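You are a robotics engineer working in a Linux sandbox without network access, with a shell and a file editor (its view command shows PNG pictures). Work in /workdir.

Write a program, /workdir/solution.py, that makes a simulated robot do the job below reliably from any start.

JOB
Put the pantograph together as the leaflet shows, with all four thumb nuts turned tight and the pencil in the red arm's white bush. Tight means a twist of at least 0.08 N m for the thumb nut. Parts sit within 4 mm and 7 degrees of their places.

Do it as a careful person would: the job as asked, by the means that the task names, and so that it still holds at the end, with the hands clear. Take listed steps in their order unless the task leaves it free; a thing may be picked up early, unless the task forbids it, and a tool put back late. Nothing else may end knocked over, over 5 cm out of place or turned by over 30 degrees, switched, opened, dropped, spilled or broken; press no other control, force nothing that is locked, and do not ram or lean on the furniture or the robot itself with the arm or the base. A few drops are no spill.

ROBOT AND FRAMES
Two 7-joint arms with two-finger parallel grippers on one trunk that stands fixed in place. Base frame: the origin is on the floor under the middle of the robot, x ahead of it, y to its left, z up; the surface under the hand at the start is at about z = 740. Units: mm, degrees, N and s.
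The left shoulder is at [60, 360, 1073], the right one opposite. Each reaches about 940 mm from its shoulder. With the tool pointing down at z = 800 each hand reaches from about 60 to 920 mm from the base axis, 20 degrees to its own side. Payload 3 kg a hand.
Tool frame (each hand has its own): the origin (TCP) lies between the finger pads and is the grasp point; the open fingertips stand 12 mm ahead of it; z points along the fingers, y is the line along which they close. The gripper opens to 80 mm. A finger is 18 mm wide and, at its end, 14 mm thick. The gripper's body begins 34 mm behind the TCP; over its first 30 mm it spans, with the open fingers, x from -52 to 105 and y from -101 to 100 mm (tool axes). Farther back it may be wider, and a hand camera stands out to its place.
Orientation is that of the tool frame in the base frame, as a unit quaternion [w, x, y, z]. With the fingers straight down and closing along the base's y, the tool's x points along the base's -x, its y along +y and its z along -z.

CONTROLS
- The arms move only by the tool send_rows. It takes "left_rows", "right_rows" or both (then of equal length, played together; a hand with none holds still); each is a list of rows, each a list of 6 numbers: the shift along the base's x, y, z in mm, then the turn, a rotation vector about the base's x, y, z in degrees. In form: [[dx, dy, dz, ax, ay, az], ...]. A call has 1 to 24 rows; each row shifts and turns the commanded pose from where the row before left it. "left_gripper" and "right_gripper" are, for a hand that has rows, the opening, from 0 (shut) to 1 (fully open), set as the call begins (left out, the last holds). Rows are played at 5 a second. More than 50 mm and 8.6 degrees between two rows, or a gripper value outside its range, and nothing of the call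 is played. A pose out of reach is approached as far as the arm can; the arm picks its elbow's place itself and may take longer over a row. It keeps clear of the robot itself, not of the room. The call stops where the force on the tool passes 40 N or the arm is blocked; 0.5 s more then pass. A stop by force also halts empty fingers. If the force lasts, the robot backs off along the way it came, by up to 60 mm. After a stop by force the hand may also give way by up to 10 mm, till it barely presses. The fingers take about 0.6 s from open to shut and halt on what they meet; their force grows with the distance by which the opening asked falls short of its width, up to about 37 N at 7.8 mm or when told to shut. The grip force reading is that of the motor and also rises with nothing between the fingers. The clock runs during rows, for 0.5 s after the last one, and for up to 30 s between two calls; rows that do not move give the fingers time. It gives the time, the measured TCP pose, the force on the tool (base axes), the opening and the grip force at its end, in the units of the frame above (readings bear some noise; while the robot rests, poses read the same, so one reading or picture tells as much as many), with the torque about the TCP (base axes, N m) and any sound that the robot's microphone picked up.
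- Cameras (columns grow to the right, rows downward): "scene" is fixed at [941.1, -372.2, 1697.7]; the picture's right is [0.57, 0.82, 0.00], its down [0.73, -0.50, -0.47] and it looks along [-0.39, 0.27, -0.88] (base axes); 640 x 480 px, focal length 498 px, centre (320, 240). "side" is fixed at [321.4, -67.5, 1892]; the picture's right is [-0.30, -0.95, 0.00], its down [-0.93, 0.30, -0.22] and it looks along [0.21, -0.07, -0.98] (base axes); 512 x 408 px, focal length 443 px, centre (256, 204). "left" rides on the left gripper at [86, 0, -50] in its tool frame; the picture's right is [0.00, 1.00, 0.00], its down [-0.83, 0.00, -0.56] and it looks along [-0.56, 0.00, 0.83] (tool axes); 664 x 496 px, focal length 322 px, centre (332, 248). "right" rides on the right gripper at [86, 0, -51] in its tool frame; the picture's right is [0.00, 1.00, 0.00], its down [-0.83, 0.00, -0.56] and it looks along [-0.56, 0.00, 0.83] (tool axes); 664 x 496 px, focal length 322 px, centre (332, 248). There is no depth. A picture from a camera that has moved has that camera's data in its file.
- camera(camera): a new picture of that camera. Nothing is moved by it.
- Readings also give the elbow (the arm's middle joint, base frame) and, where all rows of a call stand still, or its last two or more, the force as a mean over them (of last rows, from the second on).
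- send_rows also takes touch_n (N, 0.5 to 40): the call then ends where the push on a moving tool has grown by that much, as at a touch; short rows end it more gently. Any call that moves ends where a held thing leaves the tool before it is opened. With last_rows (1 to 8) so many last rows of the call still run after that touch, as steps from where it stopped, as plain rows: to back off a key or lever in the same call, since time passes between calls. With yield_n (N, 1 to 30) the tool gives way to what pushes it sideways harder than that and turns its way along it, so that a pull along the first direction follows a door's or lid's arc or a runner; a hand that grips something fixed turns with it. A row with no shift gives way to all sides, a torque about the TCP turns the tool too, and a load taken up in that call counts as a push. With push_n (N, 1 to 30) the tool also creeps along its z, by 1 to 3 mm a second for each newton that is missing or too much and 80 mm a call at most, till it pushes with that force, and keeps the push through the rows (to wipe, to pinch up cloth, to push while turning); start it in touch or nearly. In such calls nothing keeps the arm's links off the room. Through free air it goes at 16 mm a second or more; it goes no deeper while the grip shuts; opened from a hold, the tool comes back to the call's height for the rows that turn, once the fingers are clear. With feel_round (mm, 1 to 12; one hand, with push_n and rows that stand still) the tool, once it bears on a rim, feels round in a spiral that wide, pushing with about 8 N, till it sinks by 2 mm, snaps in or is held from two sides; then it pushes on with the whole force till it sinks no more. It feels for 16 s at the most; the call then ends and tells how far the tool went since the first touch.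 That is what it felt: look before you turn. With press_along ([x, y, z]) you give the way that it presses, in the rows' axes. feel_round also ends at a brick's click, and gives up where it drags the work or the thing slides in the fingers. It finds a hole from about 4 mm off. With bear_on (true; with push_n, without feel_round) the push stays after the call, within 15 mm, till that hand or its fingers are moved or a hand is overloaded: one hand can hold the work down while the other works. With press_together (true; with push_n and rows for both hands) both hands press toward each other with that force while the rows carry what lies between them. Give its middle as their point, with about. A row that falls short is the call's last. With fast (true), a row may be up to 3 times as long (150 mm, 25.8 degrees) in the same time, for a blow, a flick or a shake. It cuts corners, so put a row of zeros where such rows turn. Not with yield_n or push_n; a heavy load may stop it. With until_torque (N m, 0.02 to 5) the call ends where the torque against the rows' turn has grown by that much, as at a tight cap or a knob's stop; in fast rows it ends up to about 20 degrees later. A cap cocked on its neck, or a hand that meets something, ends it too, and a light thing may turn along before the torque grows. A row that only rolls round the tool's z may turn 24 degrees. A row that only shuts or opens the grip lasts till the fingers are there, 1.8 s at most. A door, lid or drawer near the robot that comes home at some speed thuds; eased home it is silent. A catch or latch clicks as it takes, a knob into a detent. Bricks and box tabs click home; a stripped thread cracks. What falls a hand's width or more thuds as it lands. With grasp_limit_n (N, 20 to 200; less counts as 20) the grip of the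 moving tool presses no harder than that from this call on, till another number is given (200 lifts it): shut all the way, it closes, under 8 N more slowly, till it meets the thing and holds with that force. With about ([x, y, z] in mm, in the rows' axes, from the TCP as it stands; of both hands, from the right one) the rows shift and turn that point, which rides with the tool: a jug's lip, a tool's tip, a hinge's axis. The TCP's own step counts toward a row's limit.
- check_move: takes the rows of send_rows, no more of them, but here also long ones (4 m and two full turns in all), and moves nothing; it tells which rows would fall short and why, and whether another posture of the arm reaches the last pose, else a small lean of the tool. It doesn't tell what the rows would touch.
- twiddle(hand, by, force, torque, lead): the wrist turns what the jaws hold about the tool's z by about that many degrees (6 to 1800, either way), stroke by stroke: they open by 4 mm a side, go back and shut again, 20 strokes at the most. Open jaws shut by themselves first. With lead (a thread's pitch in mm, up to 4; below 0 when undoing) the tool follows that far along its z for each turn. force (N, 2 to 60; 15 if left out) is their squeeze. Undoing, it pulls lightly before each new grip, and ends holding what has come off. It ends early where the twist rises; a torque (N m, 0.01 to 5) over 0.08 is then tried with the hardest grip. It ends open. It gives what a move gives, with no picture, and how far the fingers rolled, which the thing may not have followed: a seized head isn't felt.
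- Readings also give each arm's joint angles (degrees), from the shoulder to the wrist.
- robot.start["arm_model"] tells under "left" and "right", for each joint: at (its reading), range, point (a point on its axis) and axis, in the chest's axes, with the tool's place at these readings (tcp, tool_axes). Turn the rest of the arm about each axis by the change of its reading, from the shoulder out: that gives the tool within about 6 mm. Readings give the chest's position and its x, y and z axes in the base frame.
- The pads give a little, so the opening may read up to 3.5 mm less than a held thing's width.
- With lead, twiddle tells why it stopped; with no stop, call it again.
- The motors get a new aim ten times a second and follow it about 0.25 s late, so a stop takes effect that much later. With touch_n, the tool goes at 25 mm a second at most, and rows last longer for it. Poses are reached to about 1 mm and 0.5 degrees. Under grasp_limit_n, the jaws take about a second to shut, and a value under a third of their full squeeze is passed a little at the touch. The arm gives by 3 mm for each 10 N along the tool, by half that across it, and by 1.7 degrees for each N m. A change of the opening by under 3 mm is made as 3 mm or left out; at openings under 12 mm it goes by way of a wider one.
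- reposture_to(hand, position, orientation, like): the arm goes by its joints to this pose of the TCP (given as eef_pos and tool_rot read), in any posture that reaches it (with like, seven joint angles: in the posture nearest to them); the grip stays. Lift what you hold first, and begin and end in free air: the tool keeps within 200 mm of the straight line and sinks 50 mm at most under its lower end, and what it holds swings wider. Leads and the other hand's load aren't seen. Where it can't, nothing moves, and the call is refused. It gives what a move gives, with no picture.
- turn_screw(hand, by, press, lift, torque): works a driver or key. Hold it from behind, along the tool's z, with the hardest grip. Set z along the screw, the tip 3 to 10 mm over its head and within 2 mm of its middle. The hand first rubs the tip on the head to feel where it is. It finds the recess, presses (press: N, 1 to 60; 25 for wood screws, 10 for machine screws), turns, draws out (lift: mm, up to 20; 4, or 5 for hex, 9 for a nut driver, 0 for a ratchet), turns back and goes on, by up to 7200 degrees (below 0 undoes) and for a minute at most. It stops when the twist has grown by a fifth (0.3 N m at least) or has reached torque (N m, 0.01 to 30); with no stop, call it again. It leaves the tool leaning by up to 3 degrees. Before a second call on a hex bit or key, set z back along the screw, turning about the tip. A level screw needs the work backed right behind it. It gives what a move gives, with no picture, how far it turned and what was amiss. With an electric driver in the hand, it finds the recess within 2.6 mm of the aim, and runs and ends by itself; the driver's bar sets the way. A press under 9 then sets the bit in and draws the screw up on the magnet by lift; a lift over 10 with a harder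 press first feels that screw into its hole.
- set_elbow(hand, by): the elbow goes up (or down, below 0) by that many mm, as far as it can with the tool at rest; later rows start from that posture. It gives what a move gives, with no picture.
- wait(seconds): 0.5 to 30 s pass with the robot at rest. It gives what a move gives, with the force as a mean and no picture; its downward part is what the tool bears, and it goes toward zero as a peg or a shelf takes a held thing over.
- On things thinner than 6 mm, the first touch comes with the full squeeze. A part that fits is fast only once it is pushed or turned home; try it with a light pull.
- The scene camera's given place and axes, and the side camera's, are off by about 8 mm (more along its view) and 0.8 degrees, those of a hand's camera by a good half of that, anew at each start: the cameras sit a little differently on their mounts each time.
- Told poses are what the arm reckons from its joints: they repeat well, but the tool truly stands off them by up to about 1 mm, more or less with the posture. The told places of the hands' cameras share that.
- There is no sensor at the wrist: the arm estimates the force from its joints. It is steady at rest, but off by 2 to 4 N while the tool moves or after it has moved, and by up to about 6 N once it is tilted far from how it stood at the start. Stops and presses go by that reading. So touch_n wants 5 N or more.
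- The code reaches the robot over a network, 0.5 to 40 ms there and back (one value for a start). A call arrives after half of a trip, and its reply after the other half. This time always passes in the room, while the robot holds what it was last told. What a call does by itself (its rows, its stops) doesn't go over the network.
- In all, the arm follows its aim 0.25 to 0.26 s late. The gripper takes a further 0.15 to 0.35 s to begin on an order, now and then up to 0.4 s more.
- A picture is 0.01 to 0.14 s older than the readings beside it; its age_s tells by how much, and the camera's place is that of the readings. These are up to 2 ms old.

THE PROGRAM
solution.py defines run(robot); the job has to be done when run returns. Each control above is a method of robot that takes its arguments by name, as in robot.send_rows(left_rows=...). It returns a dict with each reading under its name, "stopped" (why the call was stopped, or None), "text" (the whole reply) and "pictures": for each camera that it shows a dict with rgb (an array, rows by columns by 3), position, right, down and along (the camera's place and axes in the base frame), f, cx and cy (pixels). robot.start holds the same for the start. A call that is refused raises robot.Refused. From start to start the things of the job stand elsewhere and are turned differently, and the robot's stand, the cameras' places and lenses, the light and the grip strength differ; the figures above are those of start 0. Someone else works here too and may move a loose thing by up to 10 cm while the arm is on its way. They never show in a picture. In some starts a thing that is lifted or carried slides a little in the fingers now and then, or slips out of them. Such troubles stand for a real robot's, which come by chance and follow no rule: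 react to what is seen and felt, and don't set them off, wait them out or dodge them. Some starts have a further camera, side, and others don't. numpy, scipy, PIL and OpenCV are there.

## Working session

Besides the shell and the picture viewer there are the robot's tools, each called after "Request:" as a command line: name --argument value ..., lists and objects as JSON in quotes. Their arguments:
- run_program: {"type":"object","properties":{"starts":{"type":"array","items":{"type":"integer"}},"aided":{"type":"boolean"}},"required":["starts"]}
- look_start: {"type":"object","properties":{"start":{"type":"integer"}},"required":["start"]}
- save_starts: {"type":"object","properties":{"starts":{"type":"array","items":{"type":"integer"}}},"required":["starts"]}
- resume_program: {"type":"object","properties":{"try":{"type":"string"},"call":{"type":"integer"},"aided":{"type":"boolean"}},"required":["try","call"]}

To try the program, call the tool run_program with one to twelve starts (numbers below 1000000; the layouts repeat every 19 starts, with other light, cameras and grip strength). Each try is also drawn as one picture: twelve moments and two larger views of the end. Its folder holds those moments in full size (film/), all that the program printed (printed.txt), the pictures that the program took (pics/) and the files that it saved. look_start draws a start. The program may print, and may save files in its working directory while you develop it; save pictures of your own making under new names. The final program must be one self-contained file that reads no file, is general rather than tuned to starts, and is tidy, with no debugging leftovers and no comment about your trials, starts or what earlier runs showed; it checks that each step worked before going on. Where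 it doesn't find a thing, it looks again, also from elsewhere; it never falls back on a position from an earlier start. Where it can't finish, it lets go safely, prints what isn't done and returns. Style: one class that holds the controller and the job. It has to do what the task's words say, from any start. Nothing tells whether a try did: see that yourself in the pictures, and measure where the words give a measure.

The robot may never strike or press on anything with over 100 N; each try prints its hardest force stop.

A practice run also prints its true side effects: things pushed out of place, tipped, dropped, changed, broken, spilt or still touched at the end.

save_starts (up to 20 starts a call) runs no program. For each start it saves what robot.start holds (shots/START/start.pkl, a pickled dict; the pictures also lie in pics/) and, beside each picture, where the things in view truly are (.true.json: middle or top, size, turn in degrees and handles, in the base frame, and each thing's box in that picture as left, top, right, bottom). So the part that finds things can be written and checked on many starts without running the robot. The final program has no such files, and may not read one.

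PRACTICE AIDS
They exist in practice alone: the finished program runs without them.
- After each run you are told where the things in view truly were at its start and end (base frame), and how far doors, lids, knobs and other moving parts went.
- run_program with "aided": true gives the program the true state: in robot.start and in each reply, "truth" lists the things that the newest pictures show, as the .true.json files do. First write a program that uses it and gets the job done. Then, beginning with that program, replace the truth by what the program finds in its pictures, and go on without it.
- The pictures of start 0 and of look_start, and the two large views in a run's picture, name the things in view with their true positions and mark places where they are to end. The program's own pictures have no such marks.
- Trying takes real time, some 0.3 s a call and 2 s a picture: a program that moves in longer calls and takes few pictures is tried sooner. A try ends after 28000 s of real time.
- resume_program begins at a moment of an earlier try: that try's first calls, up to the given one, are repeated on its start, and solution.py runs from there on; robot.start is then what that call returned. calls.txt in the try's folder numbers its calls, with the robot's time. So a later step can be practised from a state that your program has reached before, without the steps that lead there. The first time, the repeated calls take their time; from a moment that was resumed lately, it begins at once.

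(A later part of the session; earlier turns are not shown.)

Request:
run_program --starts '[95,96,100,101,102,103,104,105,106,109,111,112]'

```text
start 95: the program ran to its end; ended at 1965 s after 643 calls; force stops 0; side effects: none; picture: runs/018_start95/film.png
truly, at the start (base frame, mm): joint stud middle [747.0, -437.0, 763.0], turned -176.0 degrees; joint stud middle [628.0, -220.0, 763.0], turned -92.0 degrees; joint stud middle [475.0, -250.0, 763.0], turned -24.0 degrees; joint stud middle [383.0, -255.0, 763.0], turned -25.0 degrees; long plain arm middle [531.0, 375.0, 758.0], turned -1.0 degrees; short arm middle [531.0, 331.0, 758.0], turned -1.0 degrees; short arm middle [530.0, 243.0, 758.0], turned -1.0 degrees; long red arm middle [530.0, 287.0, 758.0], turned -1.0 degrees; weighted pencil middle [698.0, -79.0, 748.0], turned -153.0 degrees; thumb nut middle [417.0, -407.0, 747.0], turned 141.0 degrees; thumb nut middle [480.0, -430.0, 747.0], turned 163.0 degrees; thumb nut middle [524.0, -328.0, 747.0], turned -147.0 degrees; thumb nut middle [695.0, -278.0, 747.0], turned -57.0 degrees; stud holder middle [613.0, -345.0, 756.0], turned -90.0 degrees; arm rest middle [530.0, 309.0, 747.0], turned -91.0 degrees
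truly, at the end (base frame, mm): joint stud middle [586.0, 55.0, 768.0], turned 178.0 degrees; joint stud middle [586.0, -95.0, 768.0], turned -91.0 degrees; joint stud middle [660.0, -20.0, 768.0], turned -2.0 degrees; joint stud middle [513.0, -20.0, 768.0], turned -1.0 degrees; long plain arm middle [586.0, 56.0, 770.0], turned -45.0 degrees; short arm middle [550.0, 18.0, 777.0], turned -134.0 degrees; short arm middle [550.0, -57.0, 769.0], turned -46.0 degrees; long red arm middle [586.0, -95.0, 777.0], turned -135.0 degrees; weighted pencil middle [512.0, -169.0, 784.0], turned -171.0 degrees; thumb nut middle [513.0, -20.0, 787.0], turned -145.0 degrees; thumb nut middle [586.0, -95.0, 787.0], turned -155.0 degrees; thumb nut middle [586.0, 55.0, 787.0], turned -74.0 degrees; thumb nut middle [660.0, -20.0, 787.0], turned 0.0 degrees; arm rest middle [530.0, 309.0, 747.0], turned -91.0 degrees; stud holder middle [613.0, -345.0, 756.0], turned -90.0 degrees
[39] the stud in the far pocket: the stud slipped out of the fingers
[95] the stud in the right pocket: the stud slipped out of the fingers
[110] the stud in the right pocket: the fingers did not close on the stud
[333] the thumb nut on the left stud: the nut slipped out of the fingers
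[643] pictures 74 calls 643 real 3014

start 96: the program ran to its end; ended at 1774 s after 565 calls; force stops 0; side effects: none; picture: runs/018_start96/film.png
truly, at the start (base frame, mm): joint stud middle [260.0, 31.0, 763.0], turned 29.0 degrees; joint stud middle [282.0, -138.0, 763.0], turned 12.0 degrees; joint stud middle [431.0, -75.0, 763.0], turned -19.0 degrees; joint stud middle [555.0, -253.0, 763.0], turned -133.0 degrees; long plain arm middle [531.0, 534.0, 758.0], turned 17.0 degrees; short arm middle [544.0, 492.0, 758.0], turned 17.0 degrees; short arm middle [569.0, 408.0, 758.0], turned 17.0 degrees; long red arm middle [557.0, 450.0, 758.0], turned 17.0 degrees; weighted pencil middle [387.0, -282.0, 748.0], turned 102.0 degrees; thumb nut middle [370.0, -69.0, 747.0], turned 9.0 degrees; thumb nut middle [546.0, -22.0, 747.0], turned 110.0 degrees; thumb nut middle [338.0, -187.0, 747.0], turned -176.0 degrees; thumb nut middle [366.0, -130.0, 747.0], turned 57.0 degrees; arm rest middle [550.0, 471.0, 747.0], turned -73.0 degrees; stud holder middle [513.0, -145.0, 756.0], turned -90.0 degrees; leaflet middle [757.0, 95.0, 873.0], turned -78.0 degrees
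truly, at the end (base frame, mm): joint stud middle [413.0, 180.0, 768.0], turned 0.0 degrees; joint stud middle [487.0, 105.0, 768.0], turned -1.0 degrees; joint stud middle [560.0, 180.0, 768.0], turned 1.0 degrees; joint stud middle [487.0, 255.0, 768.0], turned -90.0 degrees; long plain arm middle [487.0, 255.0, 770.0], turned -46.0 degrees; short arm middle [450.0, 218.0, 777.0], turned 45.0 degrees; short arm middle [450.0, 143.0, 769.0], turned -46.0 degrees; long red arm middle [487.0, 106.0, 777.0], turned -135.0 degrees; weighted pencil middle [413.0, 31.0, 784.0], turned -167.0 degrees; thumb nut middle [560.0, 180.0, 787.0], turned 8.0 degrees; thumb nut middle [413.0, 180.0, 787.0], turned 125.0 degrees; thumb nut middle [487.0, 105.0, 787.0], turned -179.0 degrees; thumb nut middle [487.0, 255.0, 787.0], turned 56.0 degrees; arm rest middle [550.0, 471.0, 747.0], turned -73.0 degrees; stud holder middle [513.0, -145.0, 756.0], turned -90.0 degrees
[89] REPOSTURE [-31.6, -11.0, 13.2, 147.0, 2.9, 44.2, -20.8] None
[565] pictures 60 calls 565 real 2834

start 100: the program ran to its end; ended at 1855 s after 603 calls; force stops 0; side effects: none; picture: runs/018_start100/film.png
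truly, at the start (base frame, mm): joint stud middle [468.0, -428.0, 763.0], turned -3.0 degrees; joint stud middle [466.0, -226.0, 763.0], turned -17.0 degrees; joint stud middle [315.0, -222.0, 763.0], turned 114.0 degrees; joint stud middle [554.0, -434.0, 763.0], turned 95.0 degrees; long plain arm middle [430.0, 446.0, 758.0], turned 28.0 degrees; short arm middle [451.0, 408.0, 758.0], turned 28.0 degrees; short arm middle [493.0, 330.0, 758.0], turned 28.0 degrees; long red arm middle [472.0, 369.0, 758.0], turned 28.0 degrees; weighted pencil middle [647.0, -102.0, 748.0], turned -18.0 degrees; thumb nut middle [367.0, -285.0, 747.0], turned -92.0 degrees; thumb nut middle [508.0, -184.0, 747.0], turned 179.0 degrees; thumb nut middle [409.0, -237.0, 747.0], turned -9.0 degrees; thumb nut middle [369.0, -358.0, 747.0], turned -107.0 degrees; stud holder middle [563.0, -295.0, 756.0], turned -90.0 degrees; leaflet middle [805.0, 76.0, 873.0], turned -82.0 degrees
truly, at the end (base frame, mm): joint stud middle [610.0, 30.0, 768.0], turned -2.0 degrees; joint stud middle [537.0, -45.0, 768.0], turned -2.0 degrees; joint stud middle [463.0, 30.0, 768.0], turned 90.0 degrees; joint stud middle [536.0, 105.0, 768.0], turned 88.0 degrees; long plain arm middle [536.0, 105.0, 770.0], turned -46.0 degrees; short arm middle [500.0, -7.0, 769.0], turned -46.0 degrees; short arm middle [501.0, 68.0, 777.0], turned 45.0 degrees; long red arm middle [536.0, -45.0, 777.0], turned -135.0 degrees; weighted pencil middle [462.0, -119.0, 784.0], turned 6.0 degrees; thumb nut middle [536.0, 105.0, 787.0], turned -94.0 degrees; thumb nut middle [537.0, -45.0, 787.0], turned 101.0 degrees; thumb nut middle [610.0, 30.0, 787.0], turned 63.0 degrees; thumb nut middle [463.0, 30.0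, 787.0], turned -32.0 degrees; arm rest middle [461.0, 388.0, 747.0], turned -62.0 degrees; stud holder middle [563.0, -295.0, 756.0], turned -90.0 degrees
[334] the thumb nut on the right stud: the nut slipped out of the fingers
[380] the thumb nut on the right stud: the nut slipped out of the fingers
[603] pictures 67 calls 603 real 2870

start 101: the program ran to its end; ended at 1784 s after 569 calls; force stops 0; side effects: none; picture: runs/018_start101/film.png
truly, at the start (base frame, mm): joint stud middle [801.0, -18.0, 763.0], turned -18.0 degrees; joint stud middle [529.0, -230.0, 763.0], turned -133.0 degrees; joint stud middle [472.0, -298.0, 763.0], turned -56.0 degrees; joint stud middle [594.0, -225.0, 763.0], turned -20.0 degrees; long plain arm middle [551.0, 384.0, 758.0], turned -10.0 degrees; short arm middle [544.0, 341.0, 758.0], turned -10.0 degrees; short arm middle [528.0, 254.0, 758.0], turned -10.0 degrees; long red arm middle [536.0, 298.0, 758.0], turned -10.0 degrees; weighted pencil middle [756.0, -346.0, 748.0], turned 145.0 degrees; thumb nut middle [455.0, -203.0, 747.0], turned -57.0 degrees; thumb nut middle [670.0, -446.0, 747.0], turned -79.0 degrees; thumb nut middle [547.0, -273.0, 747.0], turned 160.0 degrees; thumb nut middle [509.0, -352.0, 747.0], turned -7.0 degrees; arm rest middle [540.0, 319.0, 747.0], turned -100.0 degrees; stud holder middle [690.0, -335.0, 756.0], turned -91.0 degrees
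truly, at the end (base frame, mm): joint stud middle [613.0, -20.0, 768.0], turned -1.0 degrees; joint stud middle [687.0, -95.0, 768.0], turned -91.0 degrees; joint stud middle [760.0, -20.0, 768.0], turned -90.0 degrees; joint stud middle [687.0, 55.0, 768.0], turned -1.0 degrees; long plain arm middle [686.0, 56.0, 770.0], turned -46.0 degrees; short arm middle [650.0, 17.0, 777.0], turned -135.0 degrees; short arm middle [649.0, -57.0, 769.0], turned -45.0 degrees; long red arm middle [686.0, -95.0, 777.0], turned -134.0 degrees; weighted pencil middle [614.0, -170.0, 784.0], turned -169.0 degrees; thumb nut middle [687.0, 55.0, 787.0], turned -59.0 degrees; thumb nut middle [613.0, -20.0, 787.0], turned -21.0 degrees; thumb nut middle [687.0, -95.0, 787.0], turned -142.0 degrees; thumb nut middle [760.0, -20.0, 787.0], turned 23.0 degrees; arm rest middle [540.0, 319.0, 747.0], turned -100.0 degrees; stud holder middle [690.0, -335.0, 756.0], turned -91.0 degrees
[569] pictures 60 calls 569 real 2828

start 102: the program ran to its end; ended at 1732 s after 526 calls; force stops 0; side effects: none; picture: runs/018_start102/film.png
truly, at the start (base frame, mm): joint stud middle [697.0, -104.0, 763.0], turned 116.0 degrees; joint stud middle [378.0, -97.0, 763.0], turned 53.0 degrees; joint stud middle [702.0, -319.0, 763.0], turned -173.0 degrees; joint stud middle [464.0, -218.0, 763.0], turned -76.0 degrees; long plain arm middle [565.0, 514.0, 758.0], turned -2.0 degrees; short arm middle [563.0, 470.0, 758.0], turned -2.0 degrees; short arm middle [560.0, 382.0, 758.0], turned -2.0 degrees; long red arm middle [562.0, 426.0, 758.0], turned -2.0 degrees; weighted pencil middle [575.0, -366.0, 748.0], turned -179.0 degrees; thumb nut middle [523.0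, -184.0, 747.0], turned 141.0 degrees; thumb nut middle [514.0, -112.0, 747.0], turned -42.0 degrees; thumb nut middle [693.0, -6.0, 747.0], turned 14.0 degrees; thumb nut middle [450.0, -106.0, 747.0], turned 60.0 degrees; stud holder middle [613.0, -195.0, 756.0], turned -90.0 degrees; leaflet middle [826.0, 123.0, 873.0], turned -91.0 degrees; arm rest middle [563.0, 448.0, 747.0], turned -92.0 degrees
truly, at the end (base frame, mm): joint stud middle [513.0, 130.0, 768.0], turned 90.0 degrees; joint stud middle [660.0, 130.0, 768.0], turned 90.0 degrees; joint stud middle [587.0, 55.0, 768.0], turned -180.0 degrees; joint stud middle [587.0, 205.0, 768.0], turned -90.0 degrees; long plain arm middle [587.0, 206.0, 770.0], turned -46.0 degrees; short arm middle [550.0, 168.0, 777.0], turned 46.0 degrees; short arm middle [549.0, 93.0, 769.0], turned -45.0 degrees; long red arm middle [586.0, 55.0, 777.0], turned -134.0 degrees; weighted pencil middle [513.0, -20.0, 784.0], turned 171.0 degrees; thumb nut middle [587.0, 55.0, 787.0], turned -144.0 degrees; thumb nut middle [587.0, 205.0, 787.0], turned -43.0 degrees; thumb nut middle [513.0, 130.0, 787.0], turned 102.0 degrees; thumb nut middle [660.0, 130.0, 787.0], turned 60.0 degrees; arm rest middle [563.0, 448.0, 747.0], turned -92.0 degrees; stud holder middle [613.0, -195.0, 756.0], turned -90.0 degrees
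[526] pictures 58 calls 526 real 2820

start 103: the program ran to its end; ended at 2216 s after 767 calls; force stops 0; side effects: none; picture: runs/018_start103/film.png
truly, at the start (base frame, mm): joint stud middle [689.0, -402.0, 763.0], turned 90.0 degrees; joint stud middle [487.0, -170.0, 763.0], turned 104.0 degrees; joint stud middle [622.0, -277.0, 763.0], turned 42.0 degrees; joint stud middle [619.0, -156.0, 748.0], turned 23.0 degrees; long plain arm middle [532.0, 435.0, 758.0], turned -5.0 degrees; short arm middle [529.0, 391.0, 758.0], turned -5.0 degrees; short arm middle [522.0, 304.0, 758.0], turned -5.0 degrees; long red arm middle [525.0, 347.0, 758.0], turned -5.0 degrees; weighted pencil middle [724.0, -146.0, 748.0], turned -80.0 degrees; thumb nut middle [538.0, -269.0, 747.0], turned -73.0 degrees; thumb nut middle [845.0, -359.0, 747.0], turned -18.0 degrees; thumb nut middle [575.0, -174.0, 747.0], turned -24.0 degrees; thumb nut middle [918.0, -215.0, 747.0], turned 71.0 degrees; leaflet middle [927.0, 120.0, 873.0], turned -74.0 degrees; arm rest middle [527.0, 369.0, 747.0], turned -95.0 degrees; stud holder middle [713.0, -245.0, 756.0], turned -90.0 degrees
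truly, at the end (base frame, mm): joint stud middle [686.0, 5.0, 768.0], turned 90.0 degrees; joint stud middle [760.0, 80.0, 768.0], turned 90.0 degrees; joint stud middle [613.0, 80.0, 768.0], turned -1.0 degrees; joint stud middle [687.0, 155.0, 768.0], turned 179.0 degrees; long plain arm middle [686.0, 156.0, 770.0], turned -46.0 degrees; short arm middle [650.0, 43.0, 769.0], turned -46.0 degrees; short arm middle [650.0, 118.0, 777.0], turned 46.0 degrees; long red arm middle [686.0, 4.0, 777.0], turned -134.0 degrees; weighted pencil middle [612.0, -72.0, 784.0], turned -9.0 degrees; thumb nut middle [687.0, 155.0, 787.0], turned -73.0 degrees; thumb nut middle [686.0, 5.0, 787.0], turned 41.0 degrees; thumb nut middle [760.0, 80.0, 787.0], turned -25.0 degrees; thumb nut middle [613.0, 80.0, 787.0], turned 70.0 degrees; arm rest middle [527.0, 369.0, 747.0], turned -95.0 degrees; stud holder middle [713.0, -245.0, 756.0], turned -90.0 degrees
[78] the stud in the left pocket: the stud slipped out of the fingers
[145] the stud in the left pocket: the stud can't be put in its place from this grip
[281] the red arm: the red arm can't be put in its place from this grip
[344] the upper short arm: the short arm did not go into its place
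[767] pictures 84 calls 767 real 3390

start 104: the program ran to its end; ended at 1731 s after 536 calls; force stops 0; side effects: none; picture: runs/018_start104/film.png
truly, at the start (base frame, mm): joint stud middle [543.0, -202.0, 763.0], turned -62.0 degrees; joint stud middle [417.0, -115.0, 763.0], turned 133.0 degrees; joint stud middle [411.0, -202.0, 763.0], turned -26.0 degrees; joint stud middle [716.0, -450.0, 763.0], turned 70.0 degrees; long plain arm middle [632.0, 420.0, 758.0], turned -27.0 degrees; short arm middle [612.0, 380.0, 758.0], turned -27.0 degrees; short arm middle [573.0, 302.0, 758.0], turned -27.0 degrees; long red arm middle [593.0, 341.0, 758.0], turned -27.0 degrees; weighted pencil middle [789.0, -363.0, 748.0], turned -154.0 degrees; thumb nut middle [509.0, -455.0, 747.0], turned -107.0 degrees; thumb nut middle [714.0, -194.0, 747.0], turned -105.0 degrees; thumb nut middle [515.0, -259.0, 747.0], turned -47.0 degrees; thumb nut middle [468.0, -390.0, 747.0], turned -134.0 degrees; arm rest middle [602.0, 361.0, 747.0], turned -117.0 degrees; stud holder middle [663.0, -295.0, 756.0], turned -90.0 degrees
truly, at the end (base frame, mm): joint stud middle [637.0, -45.0, 768.0], turned -90.0 degrees; joint stud middle [563.0, 30.0, 768.0], turned 89.0 degrees; joint stud middle [710.0, 31.0, 768.0], turned 0.0 degrees; joint stud middle [637.0, 105.0, 768.0], turned 90.0 degrees; long plain arm middle [637.0, 105.0, 770.0], turned -45.0 degrees; short arm middle [600.0, 68.0, 777.0], turned -135.0 degrees; short arm middle [600.0, -7.0, 769.0], turned -45.0 degrees; long red arm middle [637.0, -45.0, 777.0], turned -134.0 degrees; weighted pencil middle [563.0, -120.0, 784.0], turned 168.0 degrees; thumb nut middle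 [637.0, 105.0, 787.0], turned -48.0 degrees; thumb nut middle [637.0, -45.0, 787.0], turned -77.0 degrees; thumb nut middle [710.0, 31.0, 787.0], turned -3.0 degrees; thumb nut middle [563.0, 30.0, 787.0], turned -70.0 degrees; arm rest middle [602.0, 361.0, 747.0], turned -117.0 degrees; stud holder middle [663.0, -295.0, 756.0], turned -90.0 degrees
[536] pictures 58 calls 536 real 2750

start 105: the program ran to its end; ended at 1874 s after 559 calls; force stops 0; side effects: none; picture: runs/018_start105/film.png
truly, at the start (base frame, mm): joint stud middle [578.0, -112.0, 763.0], turned 152.0 degrees; joint stud middle [822.0, -179.0, 763.0], turned 28.0 degrees; joint stud middle [467.0, -140.0, 763.0], turned 107.0 degrees; joint stud middle [715.0, -91.0, 763.0], turned -156.0 degrees; long plain arm middle [486.0, 479.0, 758.0], turned -9.0 degrees; short arm middle [479.0, 435.0, 758.0], turned -9.0 degrees; short arm middle [465.0, 349.0, 758.0], turned -9.0 degrees; long red arm middle [472.0, 392.0, 758.0], turned -9.0 degrees; weighted pencil middle [525.0, -148.0, 748.0], turned 140.0 degrees; thumb nut middle [422.0, 123.0, 747.0], turned 155.0 degrees; thumb nut middle [528.0, -93.0, 747.0], turned 32.0 degrees; thumb nut middle [729.0, -298.0, 747.0], turned -77.0 degrees; thumb nut middle [514.0, -261.0, 747.0], turned -92.0 degrees; arm rest middle [475.0, 414.0, 747.0], turned -99.0 degrees; leaflet middle [847.0, 88.0, 873.0], turned -92.0 degrees; stud holder middle [663.0, -195.0, 756.0], turned -90.0 degrees
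truly, at the end (base frame, mm): joint stud middle [636.0, 205.0, 768.0], turned 178.0 degrees; joint stud middle [563.0, 130.0, 768.0], turned -2.0 degrees; joint stud middle [710.0, 130.0, 768.0], turned 178.0 degrees; joint stud middle [636.0, 55.0, 768.0], turned 178.0 degrees; long plain arm middle [637.0, 205.0, 770.0], turned -46.0 degrees; short arm middle [600.0, 92.0, 769.0], turned -45.0 degrees; short arm middle [600.0, 167.0, 777.0], turned 46.0 degrees; long red arm middle [637.0, 56.0, 777.0], turned -134.0 degrees; weighted pencil middle [564.0, -19.0, 784.0], turned 173.0 degrees; thumb nut middle [710.0, 130.0, 787.0], turned 177.0 degrees; thumb nut middle [636.0, 205.0, 787.0], turned 46.0 degrees; thumb nut middle [563.0, 130.0, 787.0], turned -1.0 degrees; thumb nut middle [636.0, 55.0, 787.0], turned -27.0 degrees; arm rest middle [475.0, 414.0, 747.0], turned -99.0 degrees; stud holder middle [663.0, -195.0, 756.0], turned -90.0 degrees
[194] the thumb nut on the far stud: the fingers did not close on the nut
[559] pictures 62 calls 559 real 3060

start 106: the program ran to its end; ended at 1765 s after 546 calls; force stops 0; side effects: none; picture: runs/018_start106/film.png
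truly, at the start (base frame, mm): joint stud middle [450.0, -126.0, 763.0], turned 61.0 degrees; joint stud middle [396.0, -177.0, 763.0], turned -115.0 degrees; joint stud middle [323.0, 11.0, 763.0], turned 52.0 degrees; joint stud middle [447.0, -362.0, 763.0], turned -81.0 degrees; long plain arm middle [455.0, 512.0, 758.0], turned -34.0 degrees; short arm middle [431.0, 475.0, 758.0], turned -34.0 degrees; short arm middle [381.0, 402.0, 758.0], turned -34.0 degrees; long red arm middle [406.0, 439.0, 758.0], turned -34.0 degrees; weighted pencil middle [491.0, -94.0, 748.0], turned -87.0 degrees; thumb nut middle [460.0, -263.0, 747.0], turned -83.0 degrees; thumb nut middle [568.0, -90.0, 747.0], turned -121.0 degrees; thumb nut middle [311.0, 52.0, 747.0], turned 96.0 degrees; thumb nut middle [675.0, -34.0, 747.0], turned -37.0 degrees; leaflet middle [808.0, 234.0, 873.0], turned -99.0 degrees; stud holder middle [563.0, -195.0, 756.0], turned -90.0 degrees
truly, at the end (base frame, mm): joint stud middle [537.0, 205.0, 768.0], turned 89.0 degrees; joint stud middle [610.0, 130.0, 768.0], turned -91.0 degrees; joint stud middle [463.0, 130.0, 768.0], turned 90.0 degrees; joint stud middle [537.0, 55.0, 768.0], turned -91.0 degrees; long plain arm middle [537.0, 204.0, 770.0], turned -45.0 degrees; short arm middle [500.0, 92.0, 769.0], turned -45.0 degrees; short arm middle [500.0, 167.0, 777.0], turned -135.0 degrees; long red arm middle [536.0, 54.0, 777.0], turned -135.0 degrees; weighted pencil middle [462.0, -21.0, 784.0], turned -78.0 degrees; thumb nut middle [537.0, 55.0, 787.0], turned -10.0 degrees; thumb nut middle [537.0, 205.0, 787.0], turned -122.0 degrees; thumb nut middle [610.0, 130.0, 787.0], turned 95.0 degrees; thumb nut middle [463.0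, 130.0, 787.0], turned 37.0 degrees; arm rest middle [418.0, 457.0, 747.0], turned -124.0 degrees; stud holder middle [563.0, -195.0, 756.0], turned -90.0 degrees; leaflet middle [808.0, 234.0, 873.0], turned -99.0 degrees
[546] pictures 59 calls 546 real 2805

start 109: the program ran to its end; ended at 1750 s after 549 calls; force stops 0; side effects: none; picture: runs/018_start109/film.png
truly, at the start (base frame, mm): joint stud middle [497.0, -335.0, 763.0], turned -54.0 degrees; joint stud middle [797.0, -285.0, 763.0], turned 14.0 degrees; joint stud middle [603.0, -404.0, 763.0], turned -26.0 degrees; joint stud middle [687.0, -412.0, 763.0], turned -138.0 degrees; long plain arm middle [532.0, 449.0, 758.0], turned -22.0 degrees; short arm middle [515.0, 408.0, 758.0], turned -22.0 degrees; short arm middle [482.0, 327.0, 758.0], turned -22.0 degrees; long red arm middle [499.0, 368.0, 758.0], turned -22.0 degrees; weighted pencil middle [641.0, -140.0, 748.0], turned -83.0 degrees; thumb nut middle [755.0, -192.0, 747.0], turned 174.0 degrees; thumb nut middle [562.0, -306.0, 747.0], turned 90.0 degrees; thumb nut middle [726.0, -133.0, 747.0], turned 157.0 degrees; thumb nut middle [523.0, -186.0, 747.0], turned -116.0 degrees; leaflet middle [915.0, 138.0, 873.0], turned -99.0 degrees; arm rest middle [507.0, 388.0, 747.0], turned -112.0 degrees; stud holder middle [663.0, -245.0, 756.0], turned -90.0 degrees
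truly, at the end (base frame, mm): joint stud middle [637.0, 155.0, 768.0], turned -91.0 degrees; joint stud middle [637.0, 5.0, 768.0], turned -1.0 degrees; joint stud middle [710.0, 80.0, 768.0], turned 0.0 degrees; joint stud middle [563.0, 80.0, 768.0], turned -92.0 degrees; long plain arm middle [637.0, 155.0, 770.0], turned -46.0 degrees; short arm middle [600.0, 118.0, 777.0], turned 46.0 degrees; short arm middle [599.0, 43.0, 769.0], turned -46.0 degrees; long red arm middle [637.0, 6.0, 777.0], turned -135.0 degrees; weighted pencil middle [563.0, -69.0, 784.0], turned 171.0 degrees; thumb nut middle [637.0, 5.0, 787.0], turned -128.0 degrees; thumb nut middle [637.0, 155.0, 787.0], turned 134.0 degrees; thumb nut middle [563.0, 80.0, 787.0], turned 170.0 degrees; thumb nut middle [710.0, 80.0, 787.0], turned -116.0 degrees; arm rest middle [507.0, 388.0, 747.0], turned -112.0 degrees; stud holder middle [663.0, -245.0, 756.0], turned -90.0 degrees
[74] the stud in the right pocket: the stud slipped out of the fingers
[549] REPOSTURE [-30.5, -11.2, 11.8, 147.5, 3.0, 43.5, -21.2] None
[549] pictures 61 calls 549 real 2809

start 111: the program ran to its end; ended at 1739 s after 569 calls; force stops 0; side effects: none; picture: runs/018_start111/film.png
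truly, at the start (base frame, mm): joint stud middle [763.0, -51.0, 763.0], turned 47.0 degrees; joint stud middle [784.0, -131.0, 763.0], turned -77.0 degrees; joint stud middle [490.0, -113.0, 763.0], turned 44.0 degrees; joint stud middle [709.0, -55.0, 763.0], turned 140.0 degrees; long plain arm middle [435.0, 522.0, 758.0], turned -2.0 degrees; short arm middle [433.0, 478.0, 758.0], turned -2.0 degrees; short arm middle [430.0, 390.0, 758.0], turned -2.0 degrees; long red arm middle [432.0, 434.0, 758.0], turned -2.0 degrees; weighted pencil middle [355.0, -229.0, 748.0], turned 34.0 degrees; thumb nut middle [420.0, -219.0, 747.0], turned -36.0 degrees; thumb nut middle [525.0, -364.0, 747.0], turned -38.0 degrees; thumb nut middle [419.0, -163.0, 747.0], turned -44.0 degrees; thumb nut middle [522.0, -237.0, 747.0], turned 106.0 degrees; leaflet middle [854.0, 211.0, 873.0], turned -95.0 degrees; stud holder middle [613.0, -195.0, 756.0], turned -90.0 degrees; arm rest middle [432.0, 456.0, 747.0], turned -92.0 degrees
truly, at the end (base frame, mm): joint stud middle [513.0, 130.0, 768.0], turned 89.0 degrees; joint stud middle [587.0, 205.0, 768.0], turned -91.0 degrees; joint stud middle [660.0, 130.0, 768.0], turned -2.0 degrees; joint stud middle [587.0, 55.0, 768.0], turned 180.0 degrees; long plain arm middle [587.0, 204.0, 770.0], turned -45.0 degrees; short arm middle [550.0, 168.0, 777.0], turned 45.0 degrees; short arm middle [549.0, 93.0, 769.0], turned -45.0 degrees; long red arm middle [586.0, 54.0, 777.0], turned -134.0 degrees; weighted pencil middle [513.0, -22.0, 784.0], turned 11.0 degrees; thumb nut middle [587.0, 205.0, 787.0], turned -38.0 degrees; thumb nut middle [513.0, 130.0, 787.0], turned 51.0 degrees; thumb nut middle [660.0,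 130.0, 787.0], turned -46.0 degrees; thumb nut middle [587.0, 55.0, 787.0], turned -180.0 degrees; arm rest middle [432.0, 456.0, 747.0], turned -92.0 degrees; stud holder middle [613.0, -195.0, 756.0], turned -90.0 degrees
[569] pictures 58 calls 569 real 2791

start 112: the program ran to its end; ended at 1751 s after 543 calls; force stops 0; side effects: none; picture: runs/018_start112/film.png
truly, at the start (base frame, mm): joint stud middle [450.0, -298.0, 763.0], turned 42.0 degrees; joint stud middle [376.0, -161.0, 763.0], turned 20.0 degrees; joint stud middle [512.0, -28.0, 763.0], turned -120.0 degrees; joint stud middle [593.0, 178.0, 763.0], turned -86.0 degrees; long plain arm middle [424.0, 545.0, 758.0], turned 32.0 degrees; short arm middle [448.0, 508.0, 758.0], turned 32.0 degrees; short arm middle [495.0, 433.0, 758.0], turned 32.0 degrees; long red arm middle [471.0, 471.0, 758.0], turned 32.0 degrees; weighted pencil middle [421.0, -99.0, 748.0], turned 55.0 degrees; thumb nut middle [593.0, -41.0, 747.0], turned 30.0 degrees; thumb nut middle [273.0, -172.0, 747.0], turned -138.0 degrees; thumb nut middle [317.0, -113.0, 747.0], turned -88.0 degrees; thumb nut middle [354.0, -64.0, 747.0], turned -150.0 degrees; arm rest middle [460.0, 489.0, 747.0], turned -58.0 degrees; stud holder middle [513.0, -145.0, 756.0], turned -90.0 degrees; leaflet middle [761.0, 178.0, 873.0], turned -82.0 degrees
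truly, at the end (base frame, mm): joint stud middle [487.0, 255.0, 768.0], turned -2.0 degrees; joint stud middle [560.0, 180.0, 768.0], turned 90.0 degrees; joint stud middle [413.0, 180.0, 768.0], turned -92.0 degrees; joint stud middle [487.0, 105.0, 768.0], turned -92.0 degrees; long plain arm middle [487.0, 255.0, 770.0], turned -46.0 degrees; short arm middle [450.0, 217.0, 777.0], turned 45.0 degrees; short arm middle [449.0, 142.0, 769.0], turned -45.0 degrees; long red arm middle [486.0, 106.0, 777.0], turned -135.0 degrees; weighted pencil middle [413.0, 31.0, 784.0], turned 12.0 degrees; thumb nut middle [560.0, 180.0, 787.0], turned 30.0 degrees; thumb nut middle [413.0, 180.0, 787.0], turned -141.0 degrees; thumb nut middle [487.0, 105.0, 787.0], turned -90.0 degrees; thumb nut middle [487.0, 255.0, 787.0], turned -151.0 degrees; arm rest middle [460.0, 489.0, 747.0], turned -58.0 degrees; stud holder middle [513.0, -145.0, 756.0], turned -90.0 degrees
[543] pictures 60 calls 543 real 2785
```

```bash
cd /workdir && cp -r src src_v4; source sh.sh; cat sh.sh; sh 018_start95 28 135 | cut -c1-190
```

```text
sh () 
{ 
    awk -F'[][]' -v a=$2 -v b=$3 '$2>=a && $2<=b' runs/$1*/log.txt | grep -v "board off" | sed 's/; the commanded pose is now the measured one//; s/stopped in row/row/' | cut -c1-170
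}
[28]   46s board [513.  -20.5 754.3  -0.    0.1  -0. ] offset [1.5 0.1 0.2] loose 13
[30]   67s grasp stud right [ 747.3 -437.8  764.3    0.    -0.     4.4] fit w 16.0 27.0 cost 4.1 score 0.78 J3 5
[36]   78s lowered, left 0.4 [ 0.4  0.1 -0.4  0.2  0.2] F [0.8, 0.5, 1.7] 
[37]   79s closed 15.1 44.8
[39] the stud in the far pocket: the stud slipped out of the fingers
[44]   88s FALLEN stud [ 739.4 -401.6  740.3   -0.     0.    94.4] slant 0 score 0.77
[44]   88s LOOK stud [ 726.9 -338.8  834.4] ((15, -35), (15, 35)) True
[46]   94s grasp stud right [ 475.8 -250.9  764.3    0.    -0.   -24.4] fit w 16.0 27.0 cost 4.1 score 0.84 J3 10
[49]   102s lowered, left 1.1 [-0.  -0.  -0.  -0.1 -0.4] F [-1.3, 0.4, 2.1] 
[50]   103s closed 15.1 44.3
[53]   108s grip change [-0.  -0.2 -0.3 -0.3  0.2  0.1] score 0.36 open 15.1
[59]   116s lowered, left 3.3 [ 0.1 -0.1  0.1  0.2  0.1] F [1.4, 0.4, 0.5] row 12 (right
[62]   118s in place [-0.1 -0.   0.2 -0.1 -0.5 -0.1] 0.58
[62] Done: the stud in the far pocket
[64]   122s grasp stud right [ 739.4 -401.6  764.4    0.    -0.     4.1] fit w 16.0 27.0 cost 4.1 score 0.82 J3 11
[69]   132s lowered, left 0.4 [0.  0.8 0.  0.  0.3] F [-1.1, 1.5, 1.9] 
[70]   133s closed 15.1 45.2
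[73]   138s grip change [ 0.  -0.2  1.1 -0.2 -0.1  0.1] score 0.42 open 15.1
[79]   146s lowered, left 2.8 [ 0.  -0.2  0.4  0.2 -0.4] F [-0.9, 0.7, 1.3] row 10 (right
[82]   149s in place [-0.  -0.   0.6  0.1 -0.5 -0.2] 0.63
[82] Done: the stud in the left pocket
[86]   162s grasp stud left [ 383.4 -256.1  764.3    0.    -0.   -25.3] fit w 16.0 27.0 cost 4.1 score 0.79 J3 13
[92]   172s lowered, left -0.1 [-0.9  0.4  0.1 -0.2  0.3] F [1.1, -0.1, 0.7] 
[93]   173s closed 15.1 44.9
[95] the stud in the right pocket: the stud slipped out of the fingers
[101]   189s FALLEN stud [ 434.4 -243.7  748.3  112.8  -26.1  112.8] slant 0 score 0.68
[101]   189s LOOK stud [ 493.8 -168.   835.1] ((15, -35), (15, 35)) True
[103]   199s grasp stud right [ 444.  -248.5  754.     0.    -0.   -26.8] upend w 16.0 27.0 cost 4.7 score 0.71 J3 12
[109]   207s lowered, left 0.3 [-0.1  0.8 -0.2  0.2  0.3] F [0.9, 0.8, 1.1] 
[110] the stud in the right pocket: the fingers did not close on the stud
[116]   216s FALLEN stud [ 357.8 -303.4  748.3  113.4  -25.2  113.4] slant 0 score 0.70
[116]   216s LOOK stud [ 444.  -248.5  748.3] ((15, -35), (15, 35)) True
[118]   220s grasp stud right [ 628.3 -220.2  764.3    0.    -0.    87.4] fit w 16.0 27.0 cost 5.3 score 0.80 J3 11
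[124]   230s lowered, left 1.0 [ 0.4  0.4  0.1  0.1 -0.4] F [-0.4, 0.5, 1.9] 
[126]   232s closed 15.1 45.0
[129]   236s grip change [ 0.  -0.  -0.6  0.1 -0.1 -0. ] score 0.51 open 15.1
[135]   244s lowered, left 2.7 [-0.2 -0.2  0.1 -0.1 -0.3] F [0.6, 2.0, 2.0] 
```

```bash
cd /workdir && source sh.sh; sh 018_start103 60 375 | cut -c1-170 | grep -v "board off"
```

```text
[62]   126s closed 4.8 37.9
[65]   133s set down right
[67]   141s lowered, left 0.8 [-0.4 -0.3  0.  -0.  -0.1] F [1.4, 0.1, 0.7] 
[71]    set_elbow [6.1, -12.0, -25.1, 147.3, -7.3, 43.8, -13.3]
[73]   154s grasp stud left [545.3 -14.8 778.2   0.   -0.    0.6] fit w 16.0 27.0 cost 4.1 score 0.68 J3 33
[75]   160s lowered, left -1.1 [-0.  -0.3  0.   0.  -0. ] F [2.5, -0.1, -0.7] 
[76]   161s closed 15.0 37.5
[78] the stud in the left pocket: the stud slipped out of the fingers
[82]    set_elbow [11.0, 34.1, 9.4, 89.6, -9.7, 71.3, -11.3]
[85]   174s FALLEN stud [673.6 155.6 762.2 -50.5 -79.4 -50.5] slant 0 score 0.67
[85]   174s LOOK stud [686.9 155.3 817.3] ((15, -35), (15, 35)) True
[87]   182s grasp stud left [669.3 165.4 768.    0.   -0.  -64.6] move w 16.0 27.0 cost 20.3 score 0.71 J3 13
[93]   190s lowered, left 0.7 [-0.2  0.6 -0.1 -0.1  0.2] F [2.6, 0.3, -0.4] 
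[94]   191s closed 15.4 38.1
[95]   193s set down left
[97]   200s lowered, left 1.7 [ 0.7 -0.8 -0.   0.1  0. ] F [1.6, 2.3, 1.1] 
[102]   211s grasp stud right [548.3 -11.8 767.9   0.   -0.   75.3] upend w 16.0 27.0 cost 5.0 score 0.62 J3 1
[104]   216s lowered, left 0.6 [ 0.2  0.3 -0.2  0.1  0.1] F [1.0, 0.0, 1.5] 
[105]   217s closed 15.4 37.9
[106]   219s UPEND stud right
[108]    set_elbow [17.8, 23.9, 14.4, 122.7, 76.7, 33.5, -126.8]
[110]   226s grip change [ 0.1  0.8  0.2 -0.  -0.8 -0.1] score 0.39 open 15.4
[115]   234s closed 4.8 37.7
[118]   241s set down left
[120]   248s lowered, left 1.0 [ 0.4 -0.2  0.2  0.2  0. ] F [1.9, 1.5, 2.1] 
[124]   252s grasp stud left [548.1 -10.8 778.2   0.   -0.  -90.1] fit w 16.0 27.0 cost 4.3 score 0.64 J3 -5
[130]   262s lowered, left -1.5 [0.4 0.3 0.  0.3 0.1] F [3.2, 0.2, -0.2] 
[132]   264s closed 15.0 37.8
[135]   268s grip change [-0.7  0.1 -1.6  0.   1.7  0. ] score 0.35 open 15.0
[141]   274s lowered, left 12.9 [-0.6 -0.5  0.1 -0.   0.2] F [2.2, -2.6, -1.0] row 3 (left h
[142]   277s FEEL row 3 (left hand): it sank and bears again, or is held from two sides
[143]   279s lowered, left 4.5 [0.2 0.1 0.2 0.1 0. ] F [1.1, 0.8, -0.9] row 4 (left h
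[144]   279s grip change [ 0.1 -0.  -7.3  0.1 -0.4 -0. ] score 0.28 open 15.0
[145] the stud in the left pocket: the stud can't be put in its place from this grip
[146]   282s set down left
[148]   288s lowered, left 10.9 [ 0.5 -0.2  0.1 -0.3 -0.1] F [0.2, 0.6, -0.4] row 15 (left 
[152]   294s grasp stud left [ 548.   -13.4  778.2    0.    -0.  -180. ] fit w 16.0 27.0 cost 4.7 score 0.61 J3 13
[157]   303s lowered, left 0.4 [-0.1  0.1  0.  -0.3  0.1] F [2.6, 0.1, 0.5] 
[158]   304s closed 15.0 38.0
[161]   308s grip change [-0.6  0.1 -1.6 -0.   1.2  0. ] score 0.33 open 15.0
[167]   316s lowered, left 4.4 [ 0.2  0.4  0.2 -0.   0.1] F [2.8, -0.6, -0.8] row 10 (left 
[170]   319s in place [ 0.2 -0.   0.3  0.1  0.   0.1] 0.60
[170] Done: the stud in the left pocket
[174]   330s grasp stud right [ 687.7 -402.1  763.7    0.    -0.    -0.3] fit w 16.0 27.0 cost 4.5 score 0.73 J3 3
[180]   340s lowered, left 0.1 [ 0.1 -0.1  0.1  0.2 -0.2] F [1.3, 1.1, 1.1] 
[181]   340s closed 15.0 38.3
[184]   346s grip change [-0.1  0.1 -0.1 -0.   0.2 -0. ] score 0.37 open 15.0
[190]   354s lowered, left 2.9 [ 0.2  0.4 -0.1  0.1 -0.2] F [2.8, 1.1, 0.5] row 13 (right
[193]   357s in place [ 0.2  0.   0.3 -0.2 -0.1 -0. ] 0.57
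[193] Done: the stud in the right pocket
[195]   360s grasp stud right [ 621.2 -277.3  763.7    0.    -0.    41.1] fit w 16.0 27.0 cost 4.2 score 0.76 J3 12
[201]   370s lowered, left -0.7 [ 0.2 -1.3  0.3 -0.  -0. ] F [2.3, 0.5, -0.3] 
[203]   372s closed 15.0 37.9
[206]   376s grip change [-0.5  0.   0.  -0.2  1.1  0. ] score 0.48 open 15.0
[212]   385s lowered, left 2.7 [ 0.6 -0.2  0.   0.2 -0.3] F [0.4, 0.3, 4.3] 
[215]   388s in place [ 0.3 -0.1  0.2 -0.2 -0.2 -0. ] 0.58
[215] Done: the stud in the near pocket
[218]   395s grasp plain arm left [531.1 435.2 762.9   0.   -0.   -4.5] fit w 18.0 29.0 cost 3.8 score 0.92 J3 -3
[224]   403s lowered, left -0.0 [-0.   0.1 -0.1  0.2  0.2] F [1.0, -1.1, -2.0] 
[225]   404s closed 17.1 38.1
[228]   409s grip change [-1.9  0.1 -0.1  0.  -0.3  0.1] score 0.59 open 17.1
[234]   418s lowered, left -1.1 [ 0.5 -0.3 -0.2  0.1 -0.1] F [1.8, -0.8, -1.8] 
[237]   421s in place [-0.3  0.1  0.7 -0.2  0.1 -0.2] 0.55
[237] Done: the long plain arm
[239]   424s grasp short arm left [528.  391.3 762.    0.   -0.   -4.6] fit w 18.0 29.0 cost 3.0 score 0.93 J3 -1
[245]   432s lowered, left -0.2 [-0.   0.2  0.3 -0.2  0.1] F [3.5, 0.3, -1.0] 
[246]   433s closed 17.1 38.3
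[249]   438s grip change [-2.1  0.1 -0.1  0.1 -0.2 -0.1] score 0.52 open 17.1
[253]   443s lowered, left 25.7 [-0.2 -0.4 -0.3 -0.3 -0.1] F [0.8, 0.4, -1.1] row 6 (left h
[254]   461s FEEL row 3 (left hand): it sank and bears again, or is held from two sides
[255]   463s lowered, left 1.7 [ 0.9 -0.2 -0.1 -0.3  0.1] F [2.0, 1.4, -0.8] row 4 (left h
[256]   463s grip change [ 0.   0.  -0.6  0.   0.1  0.1] score 0.42 open 17.1
[259]   466s in place [-0.1 -1.2 -0.6  0.8 -0.3 -0. ] 0.54
[259] Done: the lower short arm
[261]   470s grasp red arm left [524.3 347.4 762.6   0.   -0.   -4.5] fit w 18.0 29.0 cost 6.3 score 0.89 J3 0
[267]   478s lowered, left 0.7 [-0.2  0.8 -0.2 -0.1  0.1] F [1.9, -0.9, -1.7] 
[268]   478s closed 17.1 37.7
[271]   485s grip change [-1.3  0.2  2.  -0.  -0.2 -0.1] score 0.70 open 17.1
[277]   491s lowered, left 12.4 [-0.1 -0.4 -0.  -0.   0.2] F [2.4, -1.2, -0.6] row 7 (left h
[278]   499s FEEL row 3 (left hand): it sank and bears again, or is held from two sides
[279]   500s lowered, left 1.3 [ 0.5  0.2  0.3 -0.5  0.1] F [2.3, -0.3, 0.5] 
[280]   500s grip change [-3.8 -0.6 -3.3 -0.1  7.5 -0.3] score 0.50 open 17.1
[281] the red arm: the red arm can't be put in its place from this grip
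[282]   504s set down left
[284]   509s lowered, left -0.2 [ 0.8 -0.5 -0.1 -0.1 -0.2] F [1.4, -0.2, -1.9] 
[288]   513s grasp red arm left [548.5  -9.2 767.6   0.   -0.  -95.1] fit w 18.0 29.0 cost 10.8 score 0.89 J3 21
[290]   517s lowered, left -0.0 [ 0.4 -0.1  0.   0.2  0.2] F [1.9, -0.6, -1.3] 
[291]   518s closed 16.8 38.7
[294]   522s grip change [-1.2  0.2  1.4 -0.  -0.1 -0. ] score 0.75 open 16.8
[300]   528s lowered, left 13.5 [ 0.1 -0.8  0.1 -0.1  0.3] F [1.9, -1.2, -1.9] row 5 (left h
[301]   546s FEEL None
[302]   547s lowered, left -3.8 [ 0.1  0.2 -0.6  0.4 -1.5] F [0.1, 0.6, 0.9] row 2 (left h
[303]   547s grip change [-0.4  0.   0.3  0.1  1.2 -0.3] score 0.66 open 16.8
[306]   550s in place [ 0.2 -0.5  0.5  0.4 -0.  -0.5] 0.73
[306] Done: the red arm
[308]   555s grasp short arm left [521.  303.6 762.2   0.   -0.   -4.6] fit w 18.0 29.0 cost 2.3 score 0.94 J3 4
[310]   559s lowered, left -0.0 [0.1 0.2 0.  0.1 0.1] F [2.8, -0.3, -1.8] 
[311]   561s closed 17.1 37.7
[314]   565s grip change [-1.7  0.1  0.2  0.1 -0.4 -0. ] score 0.56 open 17.1
[320]   571s lowered, left 20.1 [ 0.1  0.2  0.1 -0.4  0.3] F [1.9, 0.3, -0.8] row 6 (left h
[321]   588s FEEL None
[322]   590s lowered, left 20.3 [-0.5 -0.2 -0.2 -0.3 -0.2] F [3.6, 0.2, -1.7] row 3 (left h
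[323]   590s grip change [-0.1  0.   0.   0.  -0.4 -0. ] score 0.53 open 17.1
[326]   592s grip change [-0.5 -0.   0.  -0.   0.2  0. ] score 0.54 open 17.1
[328]   596s lowered, left 20.0 [ 1.  -0.3  0.1 -0.2  0.4] F [2.2, 0.1, -0.9] row 8 (left h
[329]   613s FEEL None
[330]   615s lowered, left 19.5 [ 0.3  0.5 -0.3 -0.3  0.4] F [0.3, -3.2, 0.5] row 5 (left h
[331]   615s grip change [-0.3 -1.  -5.8 -0.   0.7  1. ] score 0.30 open 17.1
[334]   618s grip change [-0.   0.1  0.6  0.1  0.4 -0. ] score 0.26 open 17.1
[340]   624s lowered, left 24.8 [-0.1  0.1 -0.1  0.3  0.1] F [3.0, -0.8, 1.7] row 4 (left h
[341]   642s FEEL None
[342]   643s lowered, left 24.9 [ 0.   0.3 -0.3  0.  -0. ] F [1.3, -1.3, -2.8] row 4 (left h
[343]   643s grip change [ 0.4  1.   4.7  0.  -0.4 -1. ] score 0.51 open 17.1
[344] the upper short arm: the short arm did not go into its place
[345]   646s set down left
[347]   651s lowered, left -0.3 [-0.2  0.4 -0.1 -0.1  0. ] F [2.3, -1.1, -1.3] 
[351]   656s grasp short arm left [544.1 -13.1 767.1   0.   -0.   25.5] fit w 18.0 29.0 cost 12.9 score 0.82 J3 2
[354]   660s lowered, left -0.0 [ 0.3  0.4  0.1  0.1 -0.3] F [2.7, -1.8, 0.0] 
[355]   662s closed 16.8 38.3
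[358]   666s grip change [-1.8  0.1  0.3  0.  -0.3 -0.3] score 0.57 open 16.8
[364]   672s lowered, left 19.6 [ 0.4 -0.2  0.4  0.2 -0.1] F [1.1, -1.2, -1.8] row 7 (left h
[365]   682s FEEL row 3 (left hand): it sank and bears again, or is held from two sides
[366]   683s lowered, left 2.1 [-0.2 -0.5 -0.   0.2 -0.1] F [1.4, -3.6, 0.1] row 3 (left h
[367]   683s grip change [ 0.2 -0.  -0.1 -0.  -0.5  0.2] score 0.35 open 16.8
[370]   687s in place [ 1.2  0.1 -0.3 -0.1 -0.1 -0.3] 0.45
[370] Done: the upper short arm
[372]   692s grasp nut left [ 574.9 -174.2  754.7    0.    -0.    -0. ] fit w 24.8 35.8 cost 6.0 score 0.86 J3 7
```

```bash
cd /workdir && cat t25.py; python t25.py 018 2>&1 | cut -c1-200 | tail -50
```

```text
import glob,re,sys,collections
C=collections.defaultdict(lambda:[0,0,0]); ex=collections.defaultdict(list)
for f in sorted(sum([glob.glob('runs/%s_*/log.txt'%a) for a in sys.argv[1:]],[])):
    kind=None; prev=''; off=''
    for ln in open(f):
        m=re.search(r'grasp (.*?) (left|right) ',ln)
        if m: kind=m.group(1)
        if 'board off' in ln: off=ln.split('off')[1][:17]
        if 'FEEL' in ln:
            C[kind][1]+=1; C[kind][2]+= 'None' in ln; ex[kind].append(f[5:16]+ln.split()[0]+(' None' if 'None' in ln else '')+' '+prev.split('left')[1][:5]+off)
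        if 'Done' in ln: C[kind][0]+=1
        prev=ln
for k in C: print(k,C[k]); print('   ',' | '.join(x[9:] for x in ex[k] if x[9:11] not in ('83','88'))[:1500])
stud [48, 4, 0]
    10[120]  10.9 [-0.  0. -0. -0. | 10[82]  10.1 [ 0.1 -0.3 -0.1  | 10[142]  12.9 [ 0.3  0.3  0.1  | 10[44]  9.6  [-0.1 -0.2  0.1 
plain arm [12, 0, 0]
    
short arm [24, 6, 4]
    10[254]  25.7 [ 0.   0.2  0.2  | 10[321] None  20.1 [ 0.1 -0.  -0.1  | 10[329] None  20.0 [-0.2  0.1  0.1  | 10[341] None  24.8 [-0.1  0.   0.1  | 10[365]  19.6 [-0.2  0.   0.1  | 10[181] None  13
red arm [12, 3, 1]
    10[278]  12.4 [ 0.3  0.3  0.1  | 10[301] None  13.5 [ 0.3  0.2  0.   | 10[150]  12.3 [-0.  -0.2  0.  
nut [48, 0, 0]
    
pencil [12, 0, 0]
    
```

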